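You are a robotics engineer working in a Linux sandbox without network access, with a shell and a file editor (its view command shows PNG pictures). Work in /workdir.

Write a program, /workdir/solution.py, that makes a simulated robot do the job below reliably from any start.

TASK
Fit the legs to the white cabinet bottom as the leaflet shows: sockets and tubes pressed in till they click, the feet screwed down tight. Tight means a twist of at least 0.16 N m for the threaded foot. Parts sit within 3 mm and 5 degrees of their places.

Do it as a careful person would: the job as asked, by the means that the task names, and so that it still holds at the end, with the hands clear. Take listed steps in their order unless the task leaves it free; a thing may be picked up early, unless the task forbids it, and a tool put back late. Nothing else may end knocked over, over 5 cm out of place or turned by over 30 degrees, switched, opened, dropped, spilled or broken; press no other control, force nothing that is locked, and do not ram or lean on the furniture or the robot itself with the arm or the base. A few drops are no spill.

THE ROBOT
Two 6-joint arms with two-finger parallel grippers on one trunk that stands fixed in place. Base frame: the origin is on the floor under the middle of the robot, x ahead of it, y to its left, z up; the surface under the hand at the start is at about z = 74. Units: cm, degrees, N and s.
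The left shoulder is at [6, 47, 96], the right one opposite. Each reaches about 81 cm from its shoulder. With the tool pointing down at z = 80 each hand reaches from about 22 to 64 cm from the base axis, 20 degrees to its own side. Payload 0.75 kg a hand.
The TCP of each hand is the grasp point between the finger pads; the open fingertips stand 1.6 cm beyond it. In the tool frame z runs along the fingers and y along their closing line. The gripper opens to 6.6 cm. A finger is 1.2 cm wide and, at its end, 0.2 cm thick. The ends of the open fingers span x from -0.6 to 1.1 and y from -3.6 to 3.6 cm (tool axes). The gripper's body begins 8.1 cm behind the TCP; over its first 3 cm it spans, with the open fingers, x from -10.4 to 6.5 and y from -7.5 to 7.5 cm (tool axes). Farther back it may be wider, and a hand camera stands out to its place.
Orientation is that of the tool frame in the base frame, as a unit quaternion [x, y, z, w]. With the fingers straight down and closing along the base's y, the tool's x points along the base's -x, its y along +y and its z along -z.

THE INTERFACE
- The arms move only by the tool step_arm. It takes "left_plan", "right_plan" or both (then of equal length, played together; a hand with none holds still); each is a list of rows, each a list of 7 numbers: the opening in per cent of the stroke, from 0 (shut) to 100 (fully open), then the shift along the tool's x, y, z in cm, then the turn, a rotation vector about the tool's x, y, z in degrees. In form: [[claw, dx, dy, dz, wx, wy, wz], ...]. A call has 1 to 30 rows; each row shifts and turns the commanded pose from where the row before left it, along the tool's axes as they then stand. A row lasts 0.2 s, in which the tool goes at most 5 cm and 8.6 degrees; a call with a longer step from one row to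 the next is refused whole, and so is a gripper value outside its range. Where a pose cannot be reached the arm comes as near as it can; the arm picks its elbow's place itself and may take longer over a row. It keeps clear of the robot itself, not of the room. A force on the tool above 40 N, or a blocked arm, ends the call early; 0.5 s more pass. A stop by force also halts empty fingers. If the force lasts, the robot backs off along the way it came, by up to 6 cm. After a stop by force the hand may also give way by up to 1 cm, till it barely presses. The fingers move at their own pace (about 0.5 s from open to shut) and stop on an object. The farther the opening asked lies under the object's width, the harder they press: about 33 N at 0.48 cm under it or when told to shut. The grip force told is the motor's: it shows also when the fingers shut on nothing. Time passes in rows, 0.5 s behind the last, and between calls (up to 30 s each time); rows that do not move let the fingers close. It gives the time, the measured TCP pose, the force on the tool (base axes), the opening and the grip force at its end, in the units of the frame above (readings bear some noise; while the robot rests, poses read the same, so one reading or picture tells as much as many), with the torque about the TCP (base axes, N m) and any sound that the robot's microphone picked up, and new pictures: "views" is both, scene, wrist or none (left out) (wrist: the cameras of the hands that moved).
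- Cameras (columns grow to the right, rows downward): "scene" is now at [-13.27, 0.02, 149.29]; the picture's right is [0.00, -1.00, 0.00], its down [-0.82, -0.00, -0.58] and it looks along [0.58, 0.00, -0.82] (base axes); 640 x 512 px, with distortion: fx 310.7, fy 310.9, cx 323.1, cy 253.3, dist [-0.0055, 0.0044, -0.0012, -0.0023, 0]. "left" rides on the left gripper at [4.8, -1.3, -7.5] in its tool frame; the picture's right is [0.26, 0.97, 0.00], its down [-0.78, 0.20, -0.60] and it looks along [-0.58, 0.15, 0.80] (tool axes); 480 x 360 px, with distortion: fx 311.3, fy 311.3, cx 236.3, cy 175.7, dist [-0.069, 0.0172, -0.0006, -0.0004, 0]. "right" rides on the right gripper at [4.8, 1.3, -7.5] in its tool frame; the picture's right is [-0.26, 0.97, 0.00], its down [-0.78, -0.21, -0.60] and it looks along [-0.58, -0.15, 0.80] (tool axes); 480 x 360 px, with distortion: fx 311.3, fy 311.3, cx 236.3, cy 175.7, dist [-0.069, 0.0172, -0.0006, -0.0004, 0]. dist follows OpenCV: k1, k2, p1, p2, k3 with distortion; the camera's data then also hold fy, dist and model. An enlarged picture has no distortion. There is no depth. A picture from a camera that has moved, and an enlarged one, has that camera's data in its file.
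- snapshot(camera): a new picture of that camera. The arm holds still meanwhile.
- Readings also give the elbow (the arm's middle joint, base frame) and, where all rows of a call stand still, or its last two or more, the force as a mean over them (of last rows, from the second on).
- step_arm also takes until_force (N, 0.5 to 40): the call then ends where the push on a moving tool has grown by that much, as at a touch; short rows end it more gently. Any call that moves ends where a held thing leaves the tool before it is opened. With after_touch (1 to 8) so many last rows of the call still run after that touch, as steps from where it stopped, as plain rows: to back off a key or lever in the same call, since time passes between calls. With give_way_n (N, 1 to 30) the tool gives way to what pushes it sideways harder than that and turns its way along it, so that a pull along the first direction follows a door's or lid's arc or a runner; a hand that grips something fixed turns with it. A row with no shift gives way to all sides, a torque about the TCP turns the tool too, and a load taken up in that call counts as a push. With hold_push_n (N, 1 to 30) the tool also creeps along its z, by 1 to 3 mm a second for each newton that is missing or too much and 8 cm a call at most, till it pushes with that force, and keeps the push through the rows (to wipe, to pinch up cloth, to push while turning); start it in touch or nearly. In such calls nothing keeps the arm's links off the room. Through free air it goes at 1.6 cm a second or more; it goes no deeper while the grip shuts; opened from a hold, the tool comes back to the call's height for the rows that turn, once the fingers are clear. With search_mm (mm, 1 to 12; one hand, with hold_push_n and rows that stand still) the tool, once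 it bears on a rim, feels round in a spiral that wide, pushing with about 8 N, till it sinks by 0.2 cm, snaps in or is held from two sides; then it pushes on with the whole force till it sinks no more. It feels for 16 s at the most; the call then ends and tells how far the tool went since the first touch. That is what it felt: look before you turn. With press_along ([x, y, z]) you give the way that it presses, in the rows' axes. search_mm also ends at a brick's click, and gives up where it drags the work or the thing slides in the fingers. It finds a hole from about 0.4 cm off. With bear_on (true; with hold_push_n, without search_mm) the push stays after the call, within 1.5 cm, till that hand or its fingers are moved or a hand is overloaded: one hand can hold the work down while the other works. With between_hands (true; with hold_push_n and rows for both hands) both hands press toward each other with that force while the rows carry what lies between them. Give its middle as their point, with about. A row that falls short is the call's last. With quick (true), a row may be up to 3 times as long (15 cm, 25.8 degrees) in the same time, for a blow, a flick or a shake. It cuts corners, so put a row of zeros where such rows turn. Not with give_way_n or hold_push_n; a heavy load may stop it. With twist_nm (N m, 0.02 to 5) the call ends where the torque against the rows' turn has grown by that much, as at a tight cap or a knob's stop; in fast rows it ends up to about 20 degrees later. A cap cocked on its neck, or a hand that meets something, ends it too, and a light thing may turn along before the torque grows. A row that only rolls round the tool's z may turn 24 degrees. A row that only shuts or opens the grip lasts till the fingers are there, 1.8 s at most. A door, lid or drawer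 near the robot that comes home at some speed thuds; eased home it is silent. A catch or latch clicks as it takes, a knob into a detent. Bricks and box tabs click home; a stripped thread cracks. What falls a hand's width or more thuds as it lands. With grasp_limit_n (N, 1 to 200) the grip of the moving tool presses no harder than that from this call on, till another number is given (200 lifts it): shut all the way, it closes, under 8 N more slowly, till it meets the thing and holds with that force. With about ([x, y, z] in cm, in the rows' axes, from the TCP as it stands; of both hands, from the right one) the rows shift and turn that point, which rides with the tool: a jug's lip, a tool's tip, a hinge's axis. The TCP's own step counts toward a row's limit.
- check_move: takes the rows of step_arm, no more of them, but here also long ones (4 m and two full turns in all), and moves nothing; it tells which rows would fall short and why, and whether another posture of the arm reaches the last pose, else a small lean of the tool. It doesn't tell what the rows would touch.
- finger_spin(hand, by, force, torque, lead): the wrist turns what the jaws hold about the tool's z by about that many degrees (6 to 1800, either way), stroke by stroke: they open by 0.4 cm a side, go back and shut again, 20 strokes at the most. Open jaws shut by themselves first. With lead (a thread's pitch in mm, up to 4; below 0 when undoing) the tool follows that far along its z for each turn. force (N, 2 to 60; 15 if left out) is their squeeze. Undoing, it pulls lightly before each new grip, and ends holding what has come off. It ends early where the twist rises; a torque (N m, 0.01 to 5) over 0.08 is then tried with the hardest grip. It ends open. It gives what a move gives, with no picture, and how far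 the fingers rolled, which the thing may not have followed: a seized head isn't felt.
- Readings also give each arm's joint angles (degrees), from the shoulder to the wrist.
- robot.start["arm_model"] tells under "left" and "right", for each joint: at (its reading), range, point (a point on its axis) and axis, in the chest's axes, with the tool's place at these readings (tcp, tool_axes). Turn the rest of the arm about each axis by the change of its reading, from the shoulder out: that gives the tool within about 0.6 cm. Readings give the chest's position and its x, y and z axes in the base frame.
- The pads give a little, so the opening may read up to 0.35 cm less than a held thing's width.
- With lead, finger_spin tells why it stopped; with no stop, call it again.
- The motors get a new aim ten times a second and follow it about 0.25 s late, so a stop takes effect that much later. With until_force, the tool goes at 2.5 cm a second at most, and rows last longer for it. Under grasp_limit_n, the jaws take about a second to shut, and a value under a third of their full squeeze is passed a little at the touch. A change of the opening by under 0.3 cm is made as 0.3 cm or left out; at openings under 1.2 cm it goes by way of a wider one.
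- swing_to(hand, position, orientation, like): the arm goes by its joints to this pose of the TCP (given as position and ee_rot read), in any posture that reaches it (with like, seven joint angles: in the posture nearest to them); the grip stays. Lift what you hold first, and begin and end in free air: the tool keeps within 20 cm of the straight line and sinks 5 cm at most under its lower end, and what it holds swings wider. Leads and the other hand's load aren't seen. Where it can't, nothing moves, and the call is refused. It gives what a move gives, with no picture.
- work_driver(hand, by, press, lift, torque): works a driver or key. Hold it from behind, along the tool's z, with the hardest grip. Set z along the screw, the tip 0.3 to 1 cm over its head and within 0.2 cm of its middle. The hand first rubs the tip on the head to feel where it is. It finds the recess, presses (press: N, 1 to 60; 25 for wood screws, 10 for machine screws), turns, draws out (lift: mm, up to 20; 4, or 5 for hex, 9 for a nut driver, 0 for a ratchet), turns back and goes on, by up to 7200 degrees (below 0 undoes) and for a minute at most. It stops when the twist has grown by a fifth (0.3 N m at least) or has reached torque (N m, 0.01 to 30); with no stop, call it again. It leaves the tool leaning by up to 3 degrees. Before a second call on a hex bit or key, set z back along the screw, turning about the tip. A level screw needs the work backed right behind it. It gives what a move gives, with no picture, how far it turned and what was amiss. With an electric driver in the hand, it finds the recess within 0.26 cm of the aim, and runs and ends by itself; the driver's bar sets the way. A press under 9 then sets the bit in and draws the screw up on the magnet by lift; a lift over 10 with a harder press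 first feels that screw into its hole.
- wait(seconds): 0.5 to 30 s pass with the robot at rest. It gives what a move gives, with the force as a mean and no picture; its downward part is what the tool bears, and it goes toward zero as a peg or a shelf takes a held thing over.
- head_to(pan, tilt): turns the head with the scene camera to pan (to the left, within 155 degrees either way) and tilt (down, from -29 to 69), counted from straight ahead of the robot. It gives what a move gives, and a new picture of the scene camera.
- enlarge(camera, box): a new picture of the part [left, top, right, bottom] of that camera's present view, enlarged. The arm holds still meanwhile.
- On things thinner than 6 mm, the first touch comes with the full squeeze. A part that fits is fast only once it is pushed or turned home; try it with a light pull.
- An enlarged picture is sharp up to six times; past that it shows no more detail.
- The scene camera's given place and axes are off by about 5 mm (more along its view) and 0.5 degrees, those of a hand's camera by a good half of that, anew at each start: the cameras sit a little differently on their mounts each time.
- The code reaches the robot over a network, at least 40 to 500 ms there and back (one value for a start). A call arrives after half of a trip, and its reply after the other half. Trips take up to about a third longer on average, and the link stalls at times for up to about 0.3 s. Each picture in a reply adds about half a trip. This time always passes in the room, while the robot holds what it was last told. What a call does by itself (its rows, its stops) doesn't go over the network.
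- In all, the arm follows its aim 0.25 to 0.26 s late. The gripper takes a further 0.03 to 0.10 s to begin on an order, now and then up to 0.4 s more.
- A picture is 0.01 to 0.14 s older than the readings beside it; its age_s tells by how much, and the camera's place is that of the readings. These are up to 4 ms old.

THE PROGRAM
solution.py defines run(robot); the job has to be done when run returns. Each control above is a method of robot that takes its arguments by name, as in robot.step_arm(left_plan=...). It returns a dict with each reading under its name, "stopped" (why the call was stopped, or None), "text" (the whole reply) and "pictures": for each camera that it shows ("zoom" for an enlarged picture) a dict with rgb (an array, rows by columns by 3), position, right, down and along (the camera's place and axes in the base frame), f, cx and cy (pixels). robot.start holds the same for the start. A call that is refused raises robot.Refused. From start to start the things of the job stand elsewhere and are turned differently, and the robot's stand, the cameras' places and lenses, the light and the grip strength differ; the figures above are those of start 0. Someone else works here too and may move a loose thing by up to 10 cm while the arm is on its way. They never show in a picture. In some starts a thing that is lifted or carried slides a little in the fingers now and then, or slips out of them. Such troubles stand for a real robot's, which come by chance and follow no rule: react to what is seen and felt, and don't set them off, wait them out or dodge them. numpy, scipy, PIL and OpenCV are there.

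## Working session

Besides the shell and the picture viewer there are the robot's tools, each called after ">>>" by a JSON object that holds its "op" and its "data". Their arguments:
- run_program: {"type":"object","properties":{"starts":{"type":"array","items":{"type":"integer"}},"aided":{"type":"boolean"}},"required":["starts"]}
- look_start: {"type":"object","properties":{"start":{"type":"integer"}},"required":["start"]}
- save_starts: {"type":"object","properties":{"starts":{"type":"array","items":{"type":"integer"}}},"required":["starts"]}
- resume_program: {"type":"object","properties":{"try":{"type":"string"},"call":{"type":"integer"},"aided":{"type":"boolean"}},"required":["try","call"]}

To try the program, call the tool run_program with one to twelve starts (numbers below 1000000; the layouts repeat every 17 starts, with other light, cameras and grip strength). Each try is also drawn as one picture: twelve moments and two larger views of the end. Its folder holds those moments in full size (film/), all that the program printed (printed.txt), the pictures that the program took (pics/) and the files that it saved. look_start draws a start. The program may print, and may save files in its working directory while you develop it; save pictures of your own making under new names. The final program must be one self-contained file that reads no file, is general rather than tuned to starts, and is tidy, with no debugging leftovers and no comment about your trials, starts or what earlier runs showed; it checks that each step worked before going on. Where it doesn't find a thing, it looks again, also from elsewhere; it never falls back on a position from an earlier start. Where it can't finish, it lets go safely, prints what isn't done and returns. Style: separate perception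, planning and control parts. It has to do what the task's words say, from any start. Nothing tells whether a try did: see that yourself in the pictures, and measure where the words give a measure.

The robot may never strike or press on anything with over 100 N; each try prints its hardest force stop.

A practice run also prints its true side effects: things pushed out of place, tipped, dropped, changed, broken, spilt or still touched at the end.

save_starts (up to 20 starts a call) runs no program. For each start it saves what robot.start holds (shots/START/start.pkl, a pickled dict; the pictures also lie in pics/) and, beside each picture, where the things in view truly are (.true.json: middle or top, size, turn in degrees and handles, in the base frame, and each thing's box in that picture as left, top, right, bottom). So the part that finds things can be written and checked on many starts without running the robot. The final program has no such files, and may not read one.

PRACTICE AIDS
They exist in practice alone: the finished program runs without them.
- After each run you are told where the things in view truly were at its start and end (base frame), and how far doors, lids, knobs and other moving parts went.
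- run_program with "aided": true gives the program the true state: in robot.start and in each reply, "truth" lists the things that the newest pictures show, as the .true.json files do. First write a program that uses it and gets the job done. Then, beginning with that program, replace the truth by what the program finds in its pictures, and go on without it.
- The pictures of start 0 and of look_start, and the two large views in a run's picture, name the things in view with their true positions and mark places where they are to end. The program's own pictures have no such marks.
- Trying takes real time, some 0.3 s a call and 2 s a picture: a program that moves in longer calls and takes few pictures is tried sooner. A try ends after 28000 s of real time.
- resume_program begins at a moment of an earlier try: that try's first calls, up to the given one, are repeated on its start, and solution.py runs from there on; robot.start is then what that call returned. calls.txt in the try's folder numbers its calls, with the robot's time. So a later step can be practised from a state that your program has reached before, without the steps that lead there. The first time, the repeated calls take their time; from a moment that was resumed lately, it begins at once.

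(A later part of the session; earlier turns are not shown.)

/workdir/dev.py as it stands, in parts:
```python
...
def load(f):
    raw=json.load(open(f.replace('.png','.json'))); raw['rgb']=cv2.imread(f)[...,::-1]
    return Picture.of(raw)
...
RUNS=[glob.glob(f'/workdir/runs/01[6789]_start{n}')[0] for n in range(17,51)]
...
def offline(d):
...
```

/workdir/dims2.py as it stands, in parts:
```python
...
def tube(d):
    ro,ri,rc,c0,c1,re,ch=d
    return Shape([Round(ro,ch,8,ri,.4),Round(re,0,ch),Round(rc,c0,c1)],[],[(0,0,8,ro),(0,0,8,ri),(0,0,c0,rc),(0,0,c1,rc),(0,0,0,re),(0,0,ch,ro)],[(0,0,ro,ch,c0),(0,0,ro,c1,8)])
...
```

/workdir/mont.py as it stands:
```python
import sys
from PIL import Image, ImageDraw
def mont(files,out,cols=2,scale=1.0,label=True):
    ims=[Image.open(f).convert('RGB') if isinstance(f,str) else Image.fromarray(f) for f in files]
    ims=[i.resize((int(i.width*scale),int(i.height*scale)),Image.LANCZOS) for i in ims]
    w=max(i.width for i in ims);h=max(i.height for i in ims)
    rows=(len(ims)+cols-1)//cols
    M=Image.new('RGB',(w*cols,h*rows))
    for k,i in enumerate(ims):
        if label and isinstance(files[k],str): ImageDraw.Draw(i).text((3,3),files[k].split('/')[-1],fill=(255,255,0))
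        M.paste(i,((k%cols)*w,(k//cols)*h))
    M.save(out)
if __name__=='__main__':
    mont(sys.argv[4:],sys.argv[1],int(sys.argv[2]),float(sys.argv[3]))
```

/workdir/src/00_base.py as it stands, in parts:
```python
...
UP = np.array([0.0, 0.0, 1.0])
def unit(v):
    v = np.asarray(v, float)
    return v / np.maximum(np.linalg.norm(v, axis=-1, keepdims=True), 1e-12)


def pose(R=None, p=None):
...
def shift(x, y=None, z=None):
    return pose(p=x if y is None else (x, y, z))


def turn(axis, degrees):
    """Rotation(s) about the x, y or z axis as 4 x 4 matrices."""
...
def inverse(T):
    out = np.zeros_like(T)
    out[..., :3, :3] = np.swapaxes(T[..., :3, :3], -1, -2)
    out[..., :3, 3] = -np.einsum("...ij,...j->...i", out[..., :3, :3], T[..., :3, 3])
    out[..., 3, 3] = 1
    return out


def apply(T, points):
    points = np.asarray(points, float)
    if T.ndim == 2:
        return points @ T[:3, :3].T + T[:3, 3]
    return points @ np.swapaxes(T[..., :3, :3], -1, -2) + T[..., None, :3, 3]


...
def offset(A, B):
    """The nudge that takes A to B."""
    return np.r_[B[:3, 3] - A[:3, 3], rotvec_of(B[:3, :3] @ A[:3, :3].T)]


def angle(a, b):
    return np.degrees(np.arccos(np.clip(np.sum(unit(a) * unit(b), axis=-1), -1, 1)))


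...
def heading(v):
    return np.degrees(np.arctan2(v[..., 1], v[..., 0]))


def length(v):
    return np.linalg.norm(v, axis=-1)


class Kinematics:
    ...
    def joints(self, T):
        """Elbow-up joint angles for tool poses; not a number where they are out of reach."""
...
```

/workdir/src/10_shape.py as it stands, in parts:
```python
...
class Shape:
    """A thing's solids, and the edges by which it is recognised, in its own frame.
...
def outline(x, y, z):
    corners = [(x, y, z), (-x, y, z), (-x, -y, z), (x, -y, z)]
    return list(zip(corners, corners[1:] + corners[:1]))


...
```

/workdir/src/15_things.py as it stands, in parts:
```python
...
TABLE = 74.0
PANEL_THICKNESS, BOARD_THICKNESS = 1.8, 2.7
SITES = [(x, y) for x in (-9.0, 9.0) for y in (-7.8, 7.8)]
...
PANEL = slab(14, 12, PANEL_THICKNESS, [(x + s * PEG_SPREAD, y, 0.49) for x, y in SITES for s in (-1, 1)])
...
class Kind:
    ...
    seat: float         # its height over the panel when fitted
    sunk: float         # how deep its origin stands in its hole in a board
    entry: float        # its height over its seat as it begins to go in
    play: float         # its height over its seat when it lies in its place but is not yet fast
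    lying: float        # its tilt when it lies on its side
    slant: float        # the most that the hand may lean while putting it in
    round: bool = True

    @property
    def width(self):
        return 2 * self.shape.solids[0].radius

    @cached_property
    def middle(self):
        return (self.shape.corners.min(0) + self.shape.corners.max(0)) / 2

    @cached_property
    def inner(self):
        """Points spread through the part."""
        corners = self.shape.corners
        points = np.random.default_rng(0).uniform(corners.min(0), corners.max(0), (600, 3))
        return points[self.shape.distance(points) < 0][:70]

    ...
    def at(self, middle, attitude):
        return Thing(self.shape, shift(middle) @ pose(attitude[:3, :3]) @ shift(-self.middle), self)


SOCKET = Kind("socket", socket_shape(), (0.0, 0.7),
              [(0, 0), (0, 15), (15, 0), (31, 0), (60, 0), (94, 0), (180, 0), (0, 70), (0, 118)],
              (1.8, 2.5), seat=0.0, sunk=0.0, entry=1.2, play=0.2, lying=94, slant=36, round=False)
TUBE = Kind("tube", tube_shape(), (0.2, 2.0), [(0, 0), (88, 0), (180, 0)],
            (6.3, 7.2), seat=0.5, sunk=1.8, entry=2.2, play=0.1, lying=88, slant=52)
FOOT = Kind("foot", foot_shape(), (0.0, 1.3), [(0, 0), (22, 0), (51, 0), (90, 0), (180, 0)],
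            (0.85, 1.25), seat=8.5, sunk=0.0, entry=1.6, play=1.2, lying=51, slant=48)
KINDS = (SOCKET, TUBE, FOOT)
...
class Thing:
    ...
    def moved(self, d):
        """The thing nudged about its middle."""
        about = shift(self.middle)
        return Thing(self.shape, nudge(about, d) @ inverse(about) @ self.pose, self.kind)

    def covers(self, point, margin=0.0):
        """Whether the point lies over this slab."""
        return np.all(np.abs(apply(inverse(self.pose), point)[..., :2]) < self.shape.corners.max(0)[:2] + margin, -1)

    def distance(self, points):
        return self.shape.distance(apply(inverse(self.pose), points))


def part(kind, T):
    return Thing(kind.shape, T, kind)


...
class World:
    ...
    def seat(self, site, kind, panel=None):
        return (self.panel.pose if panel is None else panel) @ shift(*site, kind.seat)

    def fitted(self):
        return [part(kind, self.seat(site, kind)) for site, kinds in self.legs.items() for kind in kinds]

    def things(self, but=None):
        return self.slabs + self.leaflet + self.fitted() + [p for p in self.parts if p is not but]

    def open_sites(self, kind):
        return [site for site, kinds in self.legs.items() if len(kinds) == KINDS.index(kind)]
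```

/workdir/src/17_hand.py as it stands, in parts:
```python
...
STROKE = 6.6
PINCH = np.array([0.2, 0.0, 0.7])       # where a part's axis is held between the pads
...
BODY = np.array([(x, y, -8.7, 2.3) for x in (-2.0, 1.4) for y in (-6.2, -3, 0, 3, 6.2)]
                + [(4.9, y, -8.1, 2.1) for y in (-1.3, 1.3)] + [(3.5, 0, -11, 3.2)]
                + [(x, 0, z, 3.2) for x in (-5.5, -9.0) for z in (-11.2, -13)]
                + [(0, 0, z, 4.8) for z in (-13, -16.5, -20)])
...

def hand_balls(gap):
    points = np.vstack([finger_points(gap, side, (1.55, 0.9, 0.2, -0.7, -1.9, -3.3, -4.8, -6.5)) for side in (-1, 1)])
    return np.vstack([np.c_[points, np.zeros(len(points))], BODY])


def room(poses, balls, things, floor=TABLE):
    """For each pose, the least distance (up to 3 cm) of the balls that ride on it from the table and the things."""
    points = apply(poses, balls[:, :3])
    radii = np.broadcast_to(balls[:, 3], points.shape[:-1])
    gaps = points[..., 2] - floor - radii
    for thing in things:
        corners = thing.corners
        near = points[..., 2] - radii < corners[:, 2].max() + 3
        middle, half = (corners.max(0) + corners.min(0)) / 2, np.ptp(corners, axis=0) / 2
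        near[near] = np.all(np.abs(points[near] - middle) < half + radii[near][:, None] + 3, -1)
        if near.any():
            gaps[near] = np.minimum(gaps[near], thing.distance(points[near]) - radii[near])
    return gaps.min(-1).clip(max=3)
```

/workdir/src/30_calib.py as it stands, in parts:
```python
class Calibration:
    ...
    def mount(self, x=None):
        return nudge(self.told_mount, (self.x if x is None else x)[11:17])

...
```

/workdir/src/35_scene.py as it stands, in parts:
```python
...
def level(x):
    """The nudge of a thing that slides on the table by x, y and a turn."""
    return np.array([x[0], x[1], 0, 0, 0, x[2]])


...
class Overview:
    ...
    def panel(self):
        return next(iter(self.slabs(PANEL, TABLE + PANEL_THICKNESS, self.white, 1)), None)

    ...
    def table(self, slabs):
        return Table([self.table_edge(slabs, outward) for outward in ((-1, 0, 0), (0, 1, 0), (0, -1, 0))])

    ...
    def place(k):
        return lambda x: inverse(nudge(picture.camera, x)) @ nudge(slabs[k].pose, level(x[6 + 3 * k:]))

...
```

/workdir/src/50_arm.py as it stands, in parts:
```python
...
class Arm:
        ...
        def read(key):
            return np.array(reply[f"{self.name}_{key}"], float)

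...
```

```bash
cd /workdir && python3 - <<'E'
from dev import *
R=pickle.load(open('v/R.pkl','rb'))
for run in (8,9,12,15):
    S=R[R[:,24]==run]
    print(run,len(S))
    for r in S[::max(len(S)//7,1)]: print('  q',r[:6].round(0),'lag',r[6:12],'tau',r[12:18],'lag0',r[18:24])
E
cat fr1.py | head -40
```

```text
8 355
  q [-70. -16. 110.  -0.  88. -70.] lag [-0.49 -1.62  0.18  0.42 -0.29 -0.4 ] tau [-0.09  0.01 -2.68 -0.11 -1.47  0.03] lag0 [-0.01 -0.71 -0.35  0.03 -0.    0.04]
  q [  9.  11.  89.   2.  77. -71.] lag [-0.17 -0.65 -0.8   0.09  0.14 -0.14] tau [0.63 0.97 2.72 0.21 1.39 0.01] lag0 [-0.01 -1.17 -0.35  0.03 -0.02  0.04]
  q [ 24.   3.  90.   1.  69. 160.] lag [ 0.05 -1.86 -0.1   0.04 -0.16  0.23] tau [ 0.02 -0.58 -3.42  0.1  -2.   -0.01] lag0 [-0.01 -1.08 -0.35  0.03 -0.07  0.04]
  q [ 48.  44.  34.   6.  97. -70.] lag [ 0.23 -0.94 -0.59  0.11  0.32  0.21] tau [-0.25  1.07  1.75 -0.21  1.41  0.01] lag0 [-0.01 -1.61 -0.35  0.03 -0.02  0.04]
  q [ 50.  47.  42.   0.  92. 118.] lag [ 0.23 -0.09 -1.26 -0.19  0.67  0.38] tau [-0.4   2.36  4.66 -0.08  3.7  -0.01] lag0 [-0.01 -1.64 -0.35  0.03 -0.01  0.04]
  q [ 47.  49.  32.  -3.  99. -15.] lag [ 0.26 -0.36 -0.74 -0.33  0.    0.19] tau [-0.19  2.29  4.11  0.11  3.77 -0.01] lag0 [-0.01 -1.65 -0.35  0.03 -0.01  0.04]
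  q [ 58.  50.  36. -13.  88.  55.] lag [ 0.18 -2.86 -0.21 -0.33 -0.29  0.46] tau [-0.29  3.03  2.18  0.24  0.64 -0.02] lag0 [-0.01 -1.68 -0.35  0.03 -0.02  0.04]
  q [33. 30. 75. -9. 87. 24.] lag [ 0.18 -2.5   0.07 -0.23 -0.21 -0.3 ] tau [ 0.3   0.07 -3.47 -0.07 -2.6   0.02] lag0 [-0.01 -1.4  -0.35  0.03  0.02  0.04]
9 11
  q [ 42.  42.  96. 124.  63. 171.] lag [-0.17 -0.17  0.04  0.54  0.11 -0.01] tau [-0.52 -1.76 -1.34  0.42  0.49 -0.05] lag0 [-0.01 -1.47 -0.35  0.03 -0.13  0.04]
  q [ 42.  42.  96. 124.  63.  82.] lag [-0.08 -0.37 -0.12  0.24  0.18 -0.4 ] tau [ 0.17 -2.08 -1.04  0.32  0.73  0.03] lag0 [-0.01 -1.47 -0.35  0.03 -0.13  0.04]
  q [ 42.  43.  96. 123.  63.  -8.] lag [-0.04 -0.45 -0.12  0.55  0.12 -0.69] tau [ 0.4  -1.15 -0.16  0.02  0.73  0.09] lag0 [-0.01 -1.47 -0.35  0.03 -0.13  0.04]
  q [ 42.  43.  96. 124.  63. -98.] lag [-0.02 -0.49 -0.17  0.04  0.07 -0.29] tau [-0.06 -1.11 -0.61  0.23  0.38  0.05] lag0 [-0.01 -1.47 -0.35  0.03 -0.13  0.04]
  q [49. 56. 38.  0. 86. 19.] lag [ 0.22 -0.47 -0.62 -0.29 -0.05  0.17] tau [-0.3   2.8   5.05 -0.06  4.18 -0.03] lag0 [-0.01 -1.71 -0.35  0.03 -0.01  0.04]
  q [49. 56. 38.  0. 86. 19.] lag [ 0.22 -0.5  -0.57 -0.28 -0.05  0.11] tau [-0.    2.06  4.32  0.06  3.77 -0.04] lag0 [-0.01 -1.71 -0.35  0.03 -0.01  0.04]
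  q [49. 56. 38. -0. 86. 19.] lag [ 0.08 -0.51 -0.56  0.13 -0.04 -0.06] tau [ 0.03 -0.    1.08  0.07  1.32  0.02] lag0 [-0.01 -1.71 -0.35  0.03 -0.01  0.04]
  q [49. 57. 38.  0. 86. 19.] lag [ 0.07 -0.53 -0.5  -0.08  0.01 -0.12] tau [ 0.03  0.86  2.76 -0.05  2.72  0.02] lag0 [-0.01 -1.71 -0.35  0.03 -0.01  0.04]
  q [49. 57. 38.  0. 86. 19.] lag [ 0.06 -0.6  -0.37 -0.22 -0.05 -0.12] tau [-0.49  1.33  3.18 -0.22  2.94  0.02] lag0 [-0.01 -1.71 -0.35  0.03 -0.01  0.04]
  q [49. 57. 38. -0. 86. 19.] lag [ 0.07 -0.58 -0.47  0.1   0.02 -0.12] tau [ 0.23 -1.37 -0.    0.13  0.89  0.01] lag0 [-0.01 -1.71 -0.35  0.03 -0.01  0.04]
  q [-70. -16. 110.  -0.  88. -70.] lag [-0.28 -1.35  0.04  0.09 -0.32 -0.19] tau [ 0.07 -0.06 -2.66  0.07 -1.32  0.01] lag0 [-0.01 -0.71 -0.35  0.03 -0.01  0.04]
12 23
  q [ 25.  33.  74.   1.  75. -67.] lag [-0.09 -0.11 -0.08 -0.   -0.08 -0.02] tau [ 0.37 -1.65 -1.15  0.11 -0.01  0.01] lag0 [-0.01 -1.45 -0.35  0.03 -0.    0.04]
  q [ 24.  41.  80.   1.  61. -67.] lag [-0.05 -0.09 -0.2   0.03  0.01  0.24] tau [-0.14 -1.43  0.67 -0.07  0.85 -0.02] lag0 [-0.01 -1.48 -0.35  0.03 -0.    0.04]
  q [ 45.  47.  65.   1.  69. -47.] lag [-0.34 -0.58  0.56  0.3  -0.38 -0.32] tau [ 0.26 -2.31 -1.9   0.11 -0.47  0.  ] lag0 [-0.01 -1.58 -0.35  0.03 -0.    0.04]
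  q [ 44.  48.  66.   1.  67. -47.] lag [-0.3  -0.51  0.3   0.33 -0.08 -0.13] tau [ 0.55 -2.34 -1.69  0.21 -0.28  0.02] lag0 [-0.01 -1.58 -0.35  0.03 -0.    0.04]
  q [ 44.  49.  67.   2.  67. -47.] lag [-0.17  0.26  0.34  0.08 -0.72 -0.03] tau [ 0.47 -9.17 -5.21  0.04 -0.19 -0.12] lag0 [-0.01 -1.58 -0.35  0.03 -0.    0.04]
  q [ 44.  49.  67.   2.  66. -48.] lag [-0.15  1.82  0.37 -0.06 -1.45  0.06] tau [  0.32 -12.03  -2.85   0.23   3.01  -0.06] lag0 [-0.01 -1.59 -0.35  0.03 -0.01  0.04]
  q [ 44.  49.  67.   2.  64. -48.] lag [-0.15  2.96  0.26 -0.24 -1.61  0.16] tau [  0.05 -17.11  -5.26   0.44   3.49  -0.14] lag0 [-0.01 -1.59 -0.35  0.03 -0.01  0.04]
  q [ 44.  49.  67.   2.  64. -48.] lag [-0.14  4.65  0.08 -0.33 -3.05  0.3 ] tau [-0.31 -7.17 -1.49  0.26  2.6  -0.03] lag0 [-0.01 -1.59 -0.35  0.03 -0.01  0.04]
15 123
  q [ 27.  20. 105. -11.  32.  20.] lag [-0.15 -2.37  0.3  -0.11 -0.61 -0.3 ] tau [ 0.56  0.8  -2.47  0.1  -1.49  0.07] lag0 [-0.01 -1.25 -0.35  0.03 -0.08  0.04]
  q [ 38.  54.  55. -15.  46.  31.] lag [-0.01 -0.26 -0.56 -0.4  -0.71  0.31] tau [-0.57  1.75  4.13  0.16  3.   -0.01] lag0 [-0.01 -1.72 -0.35  0.03 -0.08  0.04]
  q [ 39.  56.  55. -18.  46.  38.] lag [-0.13 -0.71  0.1  -0.23 -0.19  0.12] tau [ 0.27 -4.25 -1.35 -0.08  0.31  0.03] lag0 [-0.01 -1.72 -0.35  0.03 -0.08  0.04]
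  q [ 39.  55.  59. -16.  44.  37.] lag [0.24 2.53 2.27 1.32 1.05 1.53] tau [  0.54 -19.32 -14.14  -1.56  -5.16  -0.47] lag0 [-0.01 -1.7  -0.35  0.03 -0.08  0.04]
  q [35. 42. 67.  2. 38. -4.] lag [-0.13 -3.36 -0.24 -0.04 -0.55  0.11] tau [0.1  3.7  2.18 0.05 0.47 0.03] lag0 [-0.01 -1.63 -0.35  0.03 -0.11  0.04]
  q [35. 40. 71.  2. 36. -4.] lag [-0.29 -3.52  0.84  0.62 -0.97 -0.37] tau [ 0.25  0.98 -3.15  0.01 -2.29 -0.05] lag0 [-0.01 -1.6  -0.35  0.03 -0.1   0.04]
  q [59. 26. 85. -2. 35.  1.] lag [ 0.1  -3.31 -0.15  0.22 -0.24 -0.36] tau [-0.23  3.71  2.2  -0.1   0.41 -0.06] lag0 [-0.01 -1.44 -0.35  0.03 -0.11  0.04]
  q [56. 48. 70.  1. 63. 13.] lag [ 0.04 -0.42 -0.66  0.03 -0.37  0.39] tau [ 0.35  0.49  3.47  0.13  2.73 -0.01] lag0 [-0.01 -1.57 -0.35  0.03 -0.01  0.04]
from dev import *
from cal2 import gravity
rows=[]
for run in ('runs/008_start0','runs/008_start17','runs/008_start14'):
    L=pickle.load(open(run+'/log.pkl','rb')); st=L[0][2]
    K={h:Kinematics(st['arm_model'][h],np.array([0,0,96.])) for h in ('left','right')}
    cmd={};prev={}
    for n,kw,r in L[1:]:
        if 'refused' in r: continue
        if n=='swing_to': h=kw['hand']; cmd[h]=pose(Rotation.from_quat(kw['orientation']).as_matrix(),kw['position'])
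        elif n=='step_arm':
            h='left' if 'left_plan' in kw else 'right'
            for row in kw[h+'_plan']: cmd[h]=cmd[h]@pose(spin(row[4:]),row[1:4])
        else: continue
        qc=K[h].joints(cmd[h]); q=q6(r,h)
        if h in prev: rows.append((run[-2:],h,n=='step_arm',qc,q,qc-prev[h][0],q-prev[h][1],gravity(K[h],q)))
        prev[h]=(qc,q)
from PIL import Image,ImageDraw
def scatter(d,ox,oy,x,y,cols,title,xr,yr):
    d.rectangle([ox,oy,ox+400,oy+300],outline='black'); d.text((ox+4,oy+4),f'{title} x{xr} y{yr}',fill='black')
    f=lambda a,b:(ox+(a-xr[0])/(xr[1]-xr[0])*400,oy+300-(b-yr[0])/(yr[1]-yr[0])*300)
    d.line([f(xr[0],0),f(xr[1],0)],fill='gray'); d.line([f(0,yr[0]),f(0,yr[1])],fill='gray')
    for a,b,c in zip(x,y,cols):
        if np.isfinite(a+b):
            u,v=f(np.clip(a,*xr),np.clip(b,*yr)); d.ellipse([u-2,v-2,u+2,v+2],fill=c)
im=Image.new('RGB',(1200,900),'white');d=ImageDraw.Draw(im)
S=[r for r in rows if r[2]]
for j in range(6):
    scatter(d,j%3*400,j//3*300,[r[6][j] for r in S],[(r[3]-r[4])[j] for r in S],['red' if r[1]=='left' else 'blue' for r in S],f'j{j+1} cmd-q vs dq',(-5,5),(-4,2) if j<3 else (-1.5,1.5))
for k,j in enumerate((1,2,4)):
    scatter(d,k*400,600,[r[7][j] for r in rows],[(r[3]-r[4])[j] for r in rows],[('red' if r[6][j]>.3 else 'blue' if r[6][j]<-.3 else 'lightgray') if r[2] else ('orange' if r[6][j]>0 else 'cyan') for r in rows],f'j{j+1} cmd-q vs gravity',(0,(11,5,1)[k]) if k<2 else (-1,1),(-4,2) if j<3 else (-1.5,1.5))
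im.save('v/a.png')
def feats(q):
    a=np.radians(q); tool=np.sin(a[1]+a[2])*np.cos(a[4])+np.cos(a[1]+a[2])*np.sin(a[4])*np.cos(a[3])
    return np.array([1,np.sin(a[1]+.196),np.sin(a[1]+a[2]),tool])
for j in range(6):
  for sg in (1,-1):
    rr=[r for r in rows if r[6][j]*sg>.8 and np.isfinite(r[3]).all() and r[4][2]>45]
    A=np.array([feats(r[4]) for r in rr])[:,:4 if j in(1,2,4) else 1];b=np.array([(r[3]-r[4])[j] for r in rr])
    if j==2: A[:,1]=0
```

```bash
cd /workdir && cp -r src old/src1 && python3 - <<'E'
s=open('src/15_things.py').read()
s=s.replace("(6.3, 7.2), seat=0.5","(6.3, 7.2, 4.4), seat=0.5")
s=s.replace('''    def things(self, but=None):
        return self.slabs + self.leaflet + self.fitted() + [p for p in self.parts if p is not but]
''','''    def things(self, *but):
        return self.slabs + self.leaflet + self.fitted() + [p for p in self.parts if p not in but]

    def loose(self, kind):
        return [p for p in self.parts if p.kind is kind]

    def missing(self, kind):
        return sum(kind not in kinds for kinds in self.legs.values())
''')
open('src/15_things.py','w').write(s)
s=open('src/17_hand.py').read()
s=s.replace('''def hand_balls(gap):
''','''@cache
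def hand_balls(gap):
''')
s=s.replace('''    points = apply(poses, balls[:, :3])
    radii = np.broadcast_to(balls[:, 3], points.shape[:-1])
    gaps = points[..., 2] - floor - radii
    for thing in things:
        corners = thing.corners
        near = points[..., 2] - radii < corners[:, 2].max() + 3
        middle, half = (corners.max(0) + corners.min(0)) / 2, np.ptp(corners, axis=0) / 2
        near[near] = np.all(np.abs(points[near] - middle) < half + radii[near][:, None] + 3, -1)
        if near.any():
            gaps[near] = np.minimum(gaps[near], thing.distance(points[near]) - radii[near])
    return gaps.min(-1).clip(max=3)''','''    points = apply(poses, balls[:, :3]).reshape(-1, 3)
    radii = np.resize(balls[:, 3], len(points))
    gaps = points[:, 2] - floor - radii
    low, high = (points - radii[:, None] - within).T.copy(), (points + radii[:, None] + within).T.copy()
    for thing in things:
        least, most = thing.corners.min(0), thing.corners.max(0)
        near = np.flatnonzero((low[1] < most[1]) & (high[1] > least[1]) & (low[2] < most[2])
                              & (low[0] < most[0]) & (high[0] > least[0]))
        gaps[near] = np.minimum(gaps[near], thing.distance(points[near]) - radii[near])
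    return gaps.reshape(poses.shape[:-2] + (len(balls),)).min(-1).clip(max=within)''')
s=s.replace('def room(poses, balls, things, floor=TABLE):','def room(poses, balls, things, floor=TABLE, within=3.0):')
s=s.replace('"""For each pose, the least distance (up to 3 cm) of the balls that ride on it from the table and the things."""','"""For each pose, the least distance of the balls that ride on it from the table and the things."""')
open('src/17_hand.py','w').write(s)
s=open('src/15_things.py').read()
s=s.replace('''    @property
    def corners(self):
        return apply(self.pose, self.shape.corners)''','''    @cached_property
    def corners(self):
        return apply(self.pose, self.shape.corners)''')
open('src/15_things.py','w').write(s)
E
cat > src/40_plan.py <<'E'
# ======================================================================================
# Planning
# ======================================================================================

AZIMUTHS = np.arange(0, 360, 15)
PITCHES = np.array([0] + [sign * pitch for pitch in (10, 20, 30, 45, 60, 75, 90, 105, 120, 135) for sign in (-1, 1)])
BACK_OFF = 5.5          # from a grasp, along the fingers
LIFT = 3.5
CAGE = 3.3              # the opening with which the fingertips roll a lying tube
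STAGE_COST = 7.0
ROLL_COST = 3.0


def pinch(height, azimuth, pitch):
    """The tool's pose, in a part's frame, when it holds the part at this height on its axis."""
    return shift(0, 0, height) @ turn("z", azimuth) @ turn("y", 180 - np.asarray(pitch)) @ shift(-PINCH)


def backed(tool, distance=BACK_OFF):
    return tool @ shift(0, 0, -distance)


def lean(tool):
    return angle(tool[..., :3, 2], -UP)


def openings(kind):
    return min(kind.width + 1.8, STROKE), kind.width + 0.8


def excess(x, limit, scale):
    return (np.maximum(x - limit, 0) / scale) ** 2


def crowding(gap):
    return np.where(gap > -0.35, excess(-gap, -0.55, 0.24), np.inf)


def strain(arm, tools):
    """How ill each of these tool poses suits the arm; infinite where it is out of reach."""
    q = arm.cal.joints(tools)
    bend = q[..., 2] - arm.kin.crook
    inside = np.all((q > arm.kin.low + 5) & (q < arm.kin.high - (5, 1.5, 5, 8, 4, 5)), -1)
    cost = excess(-bend, -38, 15) + excess(-q[..., 4], -38, 13) + excess(np.abs(q[..., 3]), 20, 55)
    return np.where(inside & (bend > 14) & (q[..., 4] > 14), cost + excess(np.abs(q[..., 5]), 150, 20), np.inf)


@cache
def grasps(kind):
    """The ways to pinch a kind of part, by height, pitch and azimuth, and how poor each is."""
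    tools = np.array([pinch(height, AZIMUTHS, PITCHES[:, None]) for height in kind.holds])
    others = [Thing(Shape(kind.shape.solids[1:]), np.eye(4))]
    gap = np.minimum(room(tools, hand_balls(kind.width), others, -np.inf) + 0.3,
                     room(tools, BODY, [part(kind, np.eye(4))], -np.inf))
    shallow = 1.2 * np.arange(len(kind.holds))[:, None, None]
    return tools, np.where(gap > 0.3, crowding(gap), np.inf) + shallow + (PITCHES[:, None] / 55) ** 2


@dataclass(eq=False)
class Target:
    """A pose in which to leave a part, the turns about its axis that do as well, and the cost of what remains."""
    pose: np.ndarray
    turns: np.ndarray
    site: tuple = None
    remainder: float = 0.0


@dataclass
class Pick:
    """A grasp of a part, which may first have to be rolled aside."""
    cost: float
    arm: object
    thing: Thing
    roll: np.ndarray
    grasp: np.ndarray
    opening: float

    @property
    def tool(self):
        return shift(self.roll) @ self.thing.pose @ self.grasp


@dataclass
class Place:
    cost: float
    target: Target
    pose: np.ndarray
    opening: float


@dataclass
class Route:
    """The first pick of a part, where it may be left, and for each arm and grasp the cost of going on."""
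    pick: Pick
    targets: list
    onward: dict


class Planner:
    """Chooses hands, grasps, places and ways."""

    def __init__(self, world, arms):
        self.world, self.arms = world, arms
        self.failed = []        # tool poses at which a grasp did not work

    # ---- grasping and placing

    def handling(self, tools, kind, things, lift=LIFT, wanted=True):
        """For each arm, the cost of having the hand at each of these poses round a part; and the best opening."""
        costs = {arm: np.full(tools.shape[:-2], np.inf) for arm in self.arms}
        some = wanted & (lean(tools) < 85)
        for arm, cost in costs.items():
            T = tools[some]
            cost[some] = strain(arm, T) + 0.2 * (strain(arm, backed(T)) + strain(arm, shift(0, 0, lift) @ T))
        some = np.isfinite(np.min(list(costs.values()), axis=0))
        crowd, opening = np.full((2,) + some.shape, np.inf), np.array(openings(kind))
        for k in (0, 1):
            way = np.array([backed(tools[some], d) for d in (0, 2, BACK_OFF)])
            crowd[k][some] = crowding(room(way, hand_balls(opening[k]), things, within=0.6).min(0)) + 1.5 * k
            some &= crowd[0] > 1.5
        grazing = angle(tools[..., :3, :3] @ (-0.55, 0, 0.83), -UP)
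        common = crowd.min(0) + (lean(tools) / 45) ** 2 + excess(grazing, 45, 22)
        return {arm: cost + common for arm, cost in costs.items()}, opening[crowd.argmin(0)]

    def leaving(self, tools, kind, target, things, wanted=True):
        """The same, for leaving a part at a target."""
        if target.site is None:
            return self.handling(tools, kind, things, LIFT, wanted)
        costs, opening = self.handling(tools, kind, things, LIFT + kind.entry, wanted & (lean(tools) < kind.slant))
        return {arm: cost + 8 * (lean(tools) / kind.slant) ** 2 for arm, cost in costs.items()}, opening

    def eased(self, thing, things):
        """How far to roll a lying tube from what flanks it, so that the fingers get round it."""
        if thing.kind is not TUBE or abs(thing.tilt - 90) > 10:
            return np.zeros(3)
        steps = np.arange(-2, 2.1, 0.25)
        rolls = steps[:, None] * unit(np.cross(thing.pose[:3, 2], UP))
        axis = apply(thing.pose, np.linspace(0.3, 7.7, 8)[:, None] * UP) + rolls[:, None]
        gaps = np.min([t.distance(axis) for t in things] + [self.world.table.inside(axis) - 2], axis=(0, 2))
        return rolls[np.argmax(gaps.clip(max=3.2) - 0.1 * np.abs(steps))]

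    def best_pick(self, parts, onward, near=None):
        """The cheapest grasp of one of these parts; with `near`, one that is little turned from that tool pose."""
        picks = []
        for thing in parts:
            grips, own = grasps(thing.kind)
            things = self.world.things(thing)
            eased = self.eased(thing, things)
            for roll in [0 * eased] + [eased] * bool(eased.any()):
                tools = shift(roll) @ thing.pose @ grips
                wanted = np.isfinite(own + np.min(list(onward.values()), axis=0))
                costs, opening = self.handling(tools, thing.kind, things, wanted=wanted)
                extra = own + ROLL_COST * roll.any() + (0 if near is None else turning(near, tools) / 25)
                for tool in self.failed:
                    extra = extra + 8 * np.exp(-(length(tools[..., :3, 3] - tool[:3, 3]) / 3) ** 2
                                               - (turning(tool, tools) / 25) ** 2)
                for arm in onward:
                    cost = costs[arm] + extra + onward[arm]
                    k = np.unravel_index(np.argmin(cost), cost.shape)
                    picks.append(Pick(cost[k], arm, thing, roll, grips[k], opening[k]))
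        return min(picks, key=lambda pick: pick.cost)

    def straddle(self, arm, tube):
        """The tool's pose with its fingertips on the shoulders of a lying tube."""
        tools = shift(tube.middle) @ turn("z", heading(tube.pose[:3, 2]) + np.array([[0], [180]]))
        tools = (tools @ turn("y", np.arange(130, 231, 10)) @ shift(-PINCH)).reshape(-1, 4, 4)
        tools[:, 2, 3] += tube.middle[2] + 0.85 - apply(tools, hand_balls(CAGE)[:, :3])[..., 2].min(1)
        gaps = room(shift(0, 0, 0.4) @ tools, hand_balls(CAGE), self.world.things(tube))
        cost = strain(arm, tools) + crowding(gaps) + (lean(tools) / 30) ** 2 + turning(arm.tool, tools) / 90
        return tools[np.argmin(cost)] if np.isfinite(cost.min()) else None

    def spots(self, parts, count):
        """Free level places, on the table or the panel, on which to set one of these parts down."""
        world = self.world
        grid = np.array([(x, y, TABLE) for x in np.arange(24, 62, 2.0) for y in np.arange(-44, 45, 2.0)])
        grid[world.panel.covers(grid, -4), 2] += PANEL_THICKNESS
        others = [t for t in world.things(*parts[:len(parts) == 1]) if t is not world.panel]
        gap = np.min([t.distance(grid + UP) for t in others] + [world.table.inside(grid) - 2]
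                     + [length(grid - apply(world.panel.pose, (*site, 0))) - 2.5 for site in SITES]
                     + [np.where(grid[:, 2] > TABLE, 9, world.panel.distance(grid + UP))], axis=0)
        reach = np.array([length((grid - arm.kin.shoulder)[:, :2]) for arm in self.arms])
        cost = np.where(gap > 4.5, excess(reach.max(0), 50, 8) + excess(-gap, -8, 2.5), np.inf)
        found = []
        while len(found) < count and np.isfinite(cost.min()):
            found.append(grid[np.argmin(cost)])
            cost = cost + 30 * np.exp(-(length(grid - found[-1]) / 8) ** 2)
            cost[np.all(grid == found[-1], 1)] = np.inf
        return found

    def stages(self, kind, parts, lying):
        """Targets at which to set a part down for a new grasp."""
        attitudes = [turn("z", yaw) @ turn("x", kind.lying) for yaw in range(0, 360, 30)] if lying else [np.eye(4)]
        turns = AZIMUTHS if kind.round or not lying else np.array([0, 180])
        found = []
        for spot in self.spots(parts, 4 if lying else 8):
            for attitude in attitudes:
                T = kind.at(spot, attitude).pose
                found.append(Target(shift(0, 0, spot[2] - part(kind, T).corners[:, 2].min()) @ T, turns))
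        return found

    def site_target(self, kind, site):
        return Target(self.world.seat(site, kind), AZIMUTHS if kind.round else np.array([0, 180]), site)

    def route(self, parts, site=None):
        """How to begin to bring one of these parts to this site, or else out of the way."""
        kind, things = parts[0].kind, self.world.things(*parts)
        grips, own = grasps(kind)
        onward, targets = {arm: np.full(own.shape, np.inf) for arm in self.arms}, []
        for stops in range(3):
            fresh = self.stages(kind, parts, lying=stops == 2) if stops else [self.site_target(kind, site)][:bool(site)]
            before = dict(onward)
            for target in fresh:
                costs = self.leaving(target.pose @ grips, kind, target, things, np.isfinite(own))[0]
                if stops and site:
                    target.remainder = STAGE_COST + min((costs[arm] + own + before[arm]).min() for arm in self.arms)
                for arm, cost in costs.items():
                    turned = np.min([np.roll(cost, -int(a) // 15, -1) for a in target.turns], axis=0)
                    onward[arm] = np.minimum(onward[arm], turned + target.remainder)
            targets += [target for target in fresh if np.isfinite(target.remainder)]
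            pick = self.best_pick(parts, onward)
            if pick.cost < (stops + 1) * (STAGE_COST + 3):
                break
        return Route(pick, targets, onward)

    def best_place(self, arm, kind, held, targets):
        """Where the arm is to leave the part that lies so in its hand."""
        places = [Place(np.inf, None, None, STROKE)]
        for target in targets:
            poses = target.pose @ turn("z", target.turns)
            tools = poses @ inverse(held)
            costs, opening = self.leaving(tools, kind, target, self.world.things())
            cost = costs[arm] + target.remainder + np.nan_to_num(np.abs(arm.cal.joints(tools) - arm.q)[:, 5]) / 400
            k = np.argmin(cost)
            places.append(Place(cost[k], target, poses[k], opening[k]))
        return min(places, key=lambda place: place.cost)

    def top_hold(self, kind, site):
        """The most upright grasp of the part that stands at this site."""
        thing, (grips, own) = part(kind, self.world.seat(site, kind)), grasps(kind)
        others = [t for t in self.world.things() if not np.allclose(t.pose, thing.pose) or t.kind is not kind]
        costs, opening = self.leaving(thing.pose @ grips, kind, self.site_target(kind, site), others)
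        arm = min(self.arms, key=lambda arm: (costs[arm] + own).min())
        k = np.unravel_index(np.argmin(costs[arm] + own), own.shape)
        return Pick(costs[arm][k] + own[k], arm, thing, np.zeros(3), grips[k], opening[k])

    def strokes(self, foot):
        """The arm and the longest clockwise sweep of tool poses, in the foot's frame, for screwing it down."""
        azimuths, best = np.arange(720, 0, -5), (-np.inf, None, None)
        things = self.world.things()
        for arm, pitch in itertools.product(self.arms, (0, -8, 8, -16, 16, -25, 25, -35, 35)):
            tools = pinch(FOOT.holds[0], azimuths, pitch)
            poses = foot @ tools
            cost = strain(arm, poses) + 0.1 * strain(arm, shift(0, 0, 2) @ poses)
            cost += crowding(room(poses, hand_balls(STROKE), things))
            good = np.isfinite(cost) & (np.abs(np.diff(arm.cal.joints(poses), axis=0, prepend=np.nan)).max(1) < 25)
            for first, last in np.flatnonzero(np.diff(np.r_[0, good, 0])).reshape(-1, 2):
                merit = min(5 * (last - first), 300) / 25 - abs(pitch) / 4 - np.median(cost[first:last])
                if last - first > 8 and merit > best[0]:
                    spare = max(last - first - 61, 0) // 2
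                    best = (merit, arm, tools[first + spare:last - spare])
        return best[1:]

    # ---- ways through the air

    @staticmethod
    def raised(arm, q, height):
        """Postures that take the tool up to this height, drawing it in where the arm is too short."""
        T = arm.cal.tool(q)
        path = [q]
        for rise in np.arange(1.5, height - T[2, 3] + 1.5, 1.5):
            wrist = T[:3, 3] - arm.kin.hand * T[:3, 2] + rise * UP - arm.kin.shoulder
            span = max(length(wrist - rise * UP), 57.0)
            inward = max(length(wrist[:2]) - np.sqrt(span ** 2 - wrist[2] ** 2), 0)
            step = arm.cal.joints(shift(*(-inward * unit(wrist[:2])), rise) @ T)
            if not (np.abs(step - path[-1]).max() < 25 and 10 < step[4] < arm.kin.high[4] - 2):
                step = path[-1] - (0, 1.8, 0, 0, 0, 0)
            path.append(step)
        return path

    def way(self, arm, goal, balls):
        """The lowest way to this posture on which the hand and its load keep clear: up, across and down."""
        things, best = self.world.things(), (-np.inf, None)
        for height in (0, 84, 87, 90, 93, 96, 100, 105, 110):
            up, down = self.raised(arm, arm.q, height), self.raised(arm, goal, height)[::-1]
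            across = np.linspace(up[-1], down[0], int(np.abs(up[-1] - down[0]).max() / 2) + 2)
            tools = arm.cal.tool(np.vstack([up, across, down]))
            gaps = room(tools, balls, things)
            travel = np.r_[0, np.cumsum(length(np.diff(apply(tools, balls[::9, :3]), axis=0)).max(1))]
            wanted = np.minimum(gaps[0] + 0.2 * travel, gaps[-1] + 0.2 * (travel[-1] - travel)).clip(max=2.6)
            margin = (gaps - wanted).min()
            if margin > best[0]:
                best = (margin, [leg[1:] for leg in (up, across, down) if len(leg) > 1])
            if margin > -0.3:
                break
        return best[1]

    def viewpoints(self, arm, count):
        """Postures, as unlike as may be, in which the hand's camera looks at the panel or the nearer board."""
        world = self.world
        slabs = [world.panel] + sorted(world.boards, key=lambda b: length(b.middle - arm.kin.shoulder))[:1]
        found = []
        for slab_, yaw, (about_x, about_y) in itertools.product(
                slabs, range(0, 360, 30), ((0, 0), (0, 18), (0, 36), (0, -8), (22, 12), (-22, 12))):
            tool = shift(0, 0, 95) @ turn("z", yaw) @ turn("y", 180 + about_y) @ turn("x", about_x)
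            eye, ray = (tool @ arm.cal.mount())[:3, [3, 2]].T
            tool = shift(slab_.middle - eye + ray * (eye[2] - slab_.middle[2]) / ray[2]) @ tool
            if strain(arm, tool) < 2.5 and room(tool, hand_balls(STROKE), world.things(), within=7) > 6:
                found.append((slab_ is not world.panel, lean(tool), arm.cal.joints(tool)))
        postures = np.array([q for *_, q in sorted(found, key=lambda entry: entry[:2])])
        chosen = [postures[0]]
        while len(chosen) < count:
            apart = length((postures[:, None] - chosen) / (20, 25, 35, 20, 25, 90)).min(1)
            chosen.append(postures[np.argmax(apart)])
        return chosen[:1] + sorted(chosen[1:], key=lambda q: q[5] * np.sign(-chosen[0][5]))

    # ---- the panel's place

    def reach(self, panel, site):
        point = apply(panel, (*site, 0))
        return np.array([length((point - arm.kin.shoulder)[..., :2]) for arm in self.arms])

    def can_slide(self, arm, tool, d):
        """Whether the hand, which holds the panel with this tool pose, can slide it by x, y and a turn."""
        world = self.world
        rim = np.array([a + t * np.subtract(b, a) for a, b in outline(14, 12, -0.6) for t in np.arange(0, 1, 0.04)])
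        way = np.array([world.panel.moved(t * level(d)).pose for t in np.linspace(0, 1, 12)])
        tools = way @ inverse(world.panel.pose) @ tool
        others = world.boards + world.leaflet + [p for p in world.parts if not world.panel.covers(p.middle)]
        gaps = room(way, np.c_[rim, np.zeros(len(rim))], others, -np.inf)
        return (gaps.min() > min(gaps[0], 1.0) - 0.25 and np.isfinite(strain(arm, tools)).all()
                and room(tools[1:], hand_balls(STROKE), others).min() > 0.5)

    def working_place(self, arm, tool):
        """Where to draw the panel so that all its sites are in easy reach."""
        world, options = self.world, []
        for d in itertools.product(np.arange(0, -17, -1.0), np.arange(-9, 10, 1.5), (0, -8, 8)):
            end = world.panel.moved(level(d)).pose
            reaches = np.array([self.reach(end, site) for site in SITES])
            sites = apply(end, [(*site, 0) for site in SITES])
            if world.table.inside(sites).min() > 3 and sites[:, 0].min() > 25:
                options.append((excess(reaches.min(1), 51, 3).sum() + 0.3 * excess(reaches.max(1), 55, 6).sum()
                                + 0.04 * length(np.array(d[:2])) + 0.06 * abs(d[2]), d))
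        d = next((d for _, d in sorted(options) if self.can_slide(arm, tool, d)), np.zeros(3))
        return world.panel.moved(level(d)).pose

    def home_place(self, arm, tool):
        """The nearest to its first place that the panel can be pushed."""
        back = offset(self.world.panel.pose, self.world.home)[[0, 1, 5]]
        misses = itertools.product(np.arange(-3, 1.1, 0.5), np.arange(-3, 3.1, 0.5), (0, -5, 5, -10, 10))
        misses = sorted(misses, key=lambda m: np.hypot(m[0] + 1, m[1]) + 0.15 * abs(m[2]))
        d = next((back + m for m in misses if self.can_slide(arm, tool, back + m)), np.zeros(3))
        return self.world.panel.moved(level(d)).pose
E
python3 - <<'E'
s=open('/workdir/src/00_base.py').read()
s=s.replace('''def angle(a, b):''','''def turning(A, B):
    """The angle between the axes of two poses."""
    return np.degrees(np.arccos(((np.sum(A[..., :3, :3] * B[..., :3, :3], (-1, -2)) - 1) / 2).clip(-1, 1)))


def angle(a, b):''')
open('/workdir/src/00_base.py','w').write(s)
E
cat > t2.py <<'E'
from dev import *
for d in [RUNS[int(a)] for a in sys.argv[1:]]:
    W,arms=offline(d); PL=Planner(W,arms); t0=time.time(); out=[]
    W.parts=[p for k in KINDS for p in W.loose(k)[:4]]
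    for kind in KINDS:
        for n in range(4):
            sites=sorted(W.open_sites(kind),key=lambda s:-PL.reach(W.panel.pose,s).min())
            cands=W.loose(kind)
            if kind is SOCKET and n==0: sites=sorted(sites,key=lambda s:PL.reach(W.panel.pose,s)[0])
            site=sites[0]; s=''
            for hop in range(4):
                R=PL.route(cands,site); pk=R.pick
                if not np.isfinite(pk.cost):
                    s+='FAIL'+str([(c.middle.round(1).tolist(),int(c.tilt)) for c in cands])+str(PL.reach(W.panel.pose,site).round()); W.legs[site].append(kind); W.parts.remove(cands[0]); break
                pk.arm.q=pk.arm.cal.joints(pk.tool)
                if pk.roll.any(): s+=f'R{length(pk.roll):.1f}'+('!' if PL.straddle(pk.arm,pk.thing) is None else '')
                W.parts.remove(pk.thing)
                pl=PL.best_place(pk.arm,kind,inverse(pk.grasp),R.targets); T=pl.pose
                s+=f"{pk.arm.name[0]}{pk.cost:.0f}({lean(pk.tool):.0f}>{lean(T@pk.grasp):.0f}{'n' if pk.opening<openings(kind)[0] else ''})"
                if pl.target.site:
                    W.legs[site].append(kind)
                    if kind is SOCKET and n==0:
                        P0=W.panel.pose; W.panel=Thing(PANEL,PL.working_place(pk.arm,T@pk.grasp)); s+=f" drag{offset(P0,W.panel.pose)[[0,1,5]].round()} {[int(PL.reach(W.panel.pose,s).min()) for s in SITES]}"
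                    if kind is FOOT:
                        a,sw=PL.strokes(W.seat(site,FOOT)); s+=f"[{5*len(sw)},{lean(sw[0]):.0f}]"
                    break
                W.parts.append(part(kind,T)); cands=W.parts[-1:]; s+='L' if cands[0].tilt>5 else 'U'
            else: s+='LOOP'; W.legs[site].append(kind); W.parts.remove(cands[0])
            out.append(s)
    print(d[-2:],round(time.time()-t0),' '.join(out),flush=True)
E
export OMP_NUM_THREADS=1 OPENBLAS_NUM_THREADS=1; (timeout 570 python3 t2.py 17 18 19 20 21 22 23 24 25 > o1.txt 2>&1 &  timeout 570 python3 t2.py 26 27 28 29 30 31 32 33 > o2.txt 2>&1; wait); cat o1.txt o2.txt
```

```text
34 3 l0(1>0) drag[-10.   2.   0.] [57, 47, 56, 46] l7(5>10)Ur0(0>0) l0(0>0) l2(22>10) r0(10>10) l0(1>0) l1(10>10) r23(3>15)Lr12(43>45) r1(8>10)[310,0] r8(9>10)Ul1(0>0)[310,0] r2(2>0)[310,0] r5(17>20)[310,0]
35 9 l0(0>0) drag[-10.   2.   0.] [50, 40, 56, 47] l0(0>0) l7(0>0)Ur0(0>0) l3(24>20) R0.5l20(32>60n)Ul0(0>0) r21(15>2)Lr11(28>60)Ur0(0>0) R1.0r22(36>60n)Ur0(0>0) l23(15>17)Lr12(28>60)Ur0(0>0) r3(18>20)[305,0] r2(42>10)[310,0] r2(2>0)[310,0] r2(2>0)[310,0]
36 6 l0(0>0) drag[-10.   6.   0.] [59, 48, 49, 35] l1(9>10) l0(1>0) l1(23>10) l0(9>10) r8(10>10)Ul1(10>10) l23(13>17)Ll11(43>45) r27(22>17n)Ll11(58>30) r10(27>45)[160,8] r8(8>10)Ul1(10>10)[310,0] r1(8>10)[310,0] r10(3>0)Ul1(10>10)[310,0]
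37 5 l0(32>0) drag[-6.  0.  0.] [46, 43, 57, 54] l6(21>20) l1(31>0) l7(30>30) r0(0>0) l0(0>0) R1.7l24(36>60n)Ur0(0>0) R1.2r25(3>2n)Lr11(58>30) r1(10>10)[310,0] r8(26>30)[310,0] r2(4>0)[310,0] r10(12>45)[310,0]
38 4 l0(0>0) drag[-9.  2.  0.] [52, 42, 56, 47] l0(0>0) r2(41>10) l7(29>30) l11(57>30) r16(32>60n)Ur0(0>0) R1.8l17(28>60n)Ul0(0>0) R1.0r26(3>2n)Lr12(28>60)Ur0(0>0) r4(9>30)[305,0] r2(43>10)[310,0] r2(46>10)[310,0] r2(2>0)[310,0]
39 4 l1(32>0) drag[-10.   0.   0.] [60, 49, 62, 50] l2(23>10) l9(23>10)Ur1(10>10) l9(15>30)Ur0(0>0) l2(20>20) r1(10>10) l16(33>60)Ul0(0>0) R0.5r26(35>60n)Ur0(0>0) r10(8>10)Ul2(20>20)[110,16] r1(8>10)[140,16] r3(33>20)[305,0] r2(2>0)[310,0]
40 5 l2(26>10) drag[-6. -3.  8.] [66, 58, 53, 43] l16(23>45)Ur6(20>20) l14(47>45)Ur1(0>0) l18(45>45)Ur0(0>0) r4(29>30) l9(20>20)Ur2(10>10) r23(15>2n)Lr11(43>45) R1.2l25(2>2n)Lr11(58>30) r5(28>30)[55,25] r3(8>10)[185,8] r2(2>0)[300,0] r2(2>0)[305,0]
41 6 l0(0>0) drag[-10.  -2.   0.] [45, 33, 57, 49] r1(10>10) l7(24>10)Ur0(0>0) l7(23>10)Ur0(0>0) l1(10>10) R1.0r17(33>60)Ur0(0>0) R1.0!r21(36>60n)Ur0(0>0) r33(19>17n)Lr12(43>45) r1(8>10)[310,0] r2(3>0)[305,0] r5(24>30)[310,0] r10(17>45)[310,0]
42 5 l0(0>0) drag[-10.   0.   0.] [53, 44, 53, 44] l7(30>30) l0(0>0) l1(26>10) r0(0>0) r14(33>60)Ul0(0>0) l21(1>2)Lr11(58>30) R1.5l20(32>60)Ul0(0>0) r0(2>0)[310,0] r5(9>30)[300,0] r2(4>0)[310,0] r10(20>45)[305,0]
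43 5 l0(0>0) drag[-10.   4.   0.] [49, 39, 57, 48] l0(1>0) l7(10>10)Ur0(0>0) l3(22>20) l0(0>0) r0(1>0) r22(15>2n)Lr10(58>30) R1.5l29(27>35)Lr12(28>60)Ur0(0>0) r3(29>20)[310,0] r2(42>10)[310,0] r3(31>20)[310,0] r5(41>10)[310,0]
44 9 l0(0>0) drag[-8. -3. -8.] [50, 47, 64, 58] l10(0>0)Ur3(20>20) l0(1>0) l1(23>10) r21(3>15)Lr10(58>30) R1.2l25(3>2n)Ll10(58>30) l30(31>32n)Lr12(43>45) R0.2r41(19>17n)Ll12(43>45) r4(22>20n)[95,25] r9(31>20)Ul1(10>10)[310,0] r2(2>0)[310,0] r7(25>30)[310,0]
45 5 l0(1>0) drag[-10.   0.   0.] [54, 44, 53, 43] r3(41>10) l1(31>0) l2(27>10) l4(30>30) l0(0>0) R2.0r24(2>2)Lr11(58>30) R1.5r26(2>2n)Lr11(43>45) r1(3>0)[310,0] r8(28>30)[300,0] r9(8>45)[310,0] r19(9>60)Ul0(0>0)[305,0]
46 5 l1(5>10) drag[-9.  0.  0.] [50, 38, 62, 53] l3(17>20) l7(23>10)Ur0(0>0) l10(38>45)Ur0(0>0) l2(20>20) R2.0r15(33>60)Ur0(0>0) r17(36>60)Ur0(0>0) R0.5l30(22>17n)Lr12(28>60)Ur0(0>0) r2(18>20)[100,16] r2(2>0)[305,0] r10(21>45)[310,0] r14(25>9)Lr3(32>20)[310,0]
47 2 l0(0>0) drag[-9. -4.  0.] [58, 50, 49, 38] l1(10>10) l0(6>0) l1(31>0) r0(10>10) r0(0>0) l0(1>0) l13(32>60)Ul0(0>0) r1(8>10)[310,0] r2(3>0)[310,0] r9(2>0)Ul0(0>0)[310,0] r6(10>30)[310,0]
48 6 l0(0>0) drag[-3.  0. -8.] [54, 44, 62, 50] l2(23>10) l8(16>20)Ur0(0>0) l6(27>20) r4(30>30) r17(36>60n)Ur0(0>0) l23(15>15n)Ll11(58>30) R1.5l26(3>2n)Lr12(28>60)Ur0(0>0) r5(28>30)[95,16] r0(2>0)[310,0] r2(42>10)[305,0] r18(24>45)[310,0]
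49 7 l1(10>10) drag[-10.  -3.   0.] [49, 37, 60, 50] l7(44>20) l8(22>20)Ur0(0>0) r16(34>60)Ur0(0>0) r1(9>10) r22(15>17)Lr10(58>30) R1.0l24(15>15)Lr11(58>30) R1.2l29(21>17n)Lr11(58>30) r1(8>10)[135,16] r2(2>0)[310,0] r2(4>20)[310,0] r3(25>20)[310,0]
50 3 l0(0>0) drag[-13.  -2.   0.] [54, 58, 42, 48] l5(20>20) l5(27>20) l9(14>45)Ul0(0>0) r0(10>10) l0(0>0) R1.7l17(32>60)Ul0(0>0) FAIL[([44.8, -11.9, 75.9], 92)][42. 63.] r1(8>10)[185,8] r9(12>45)[310,0] r2(3>0)[310,0] r5(22>20)[310,0]
```

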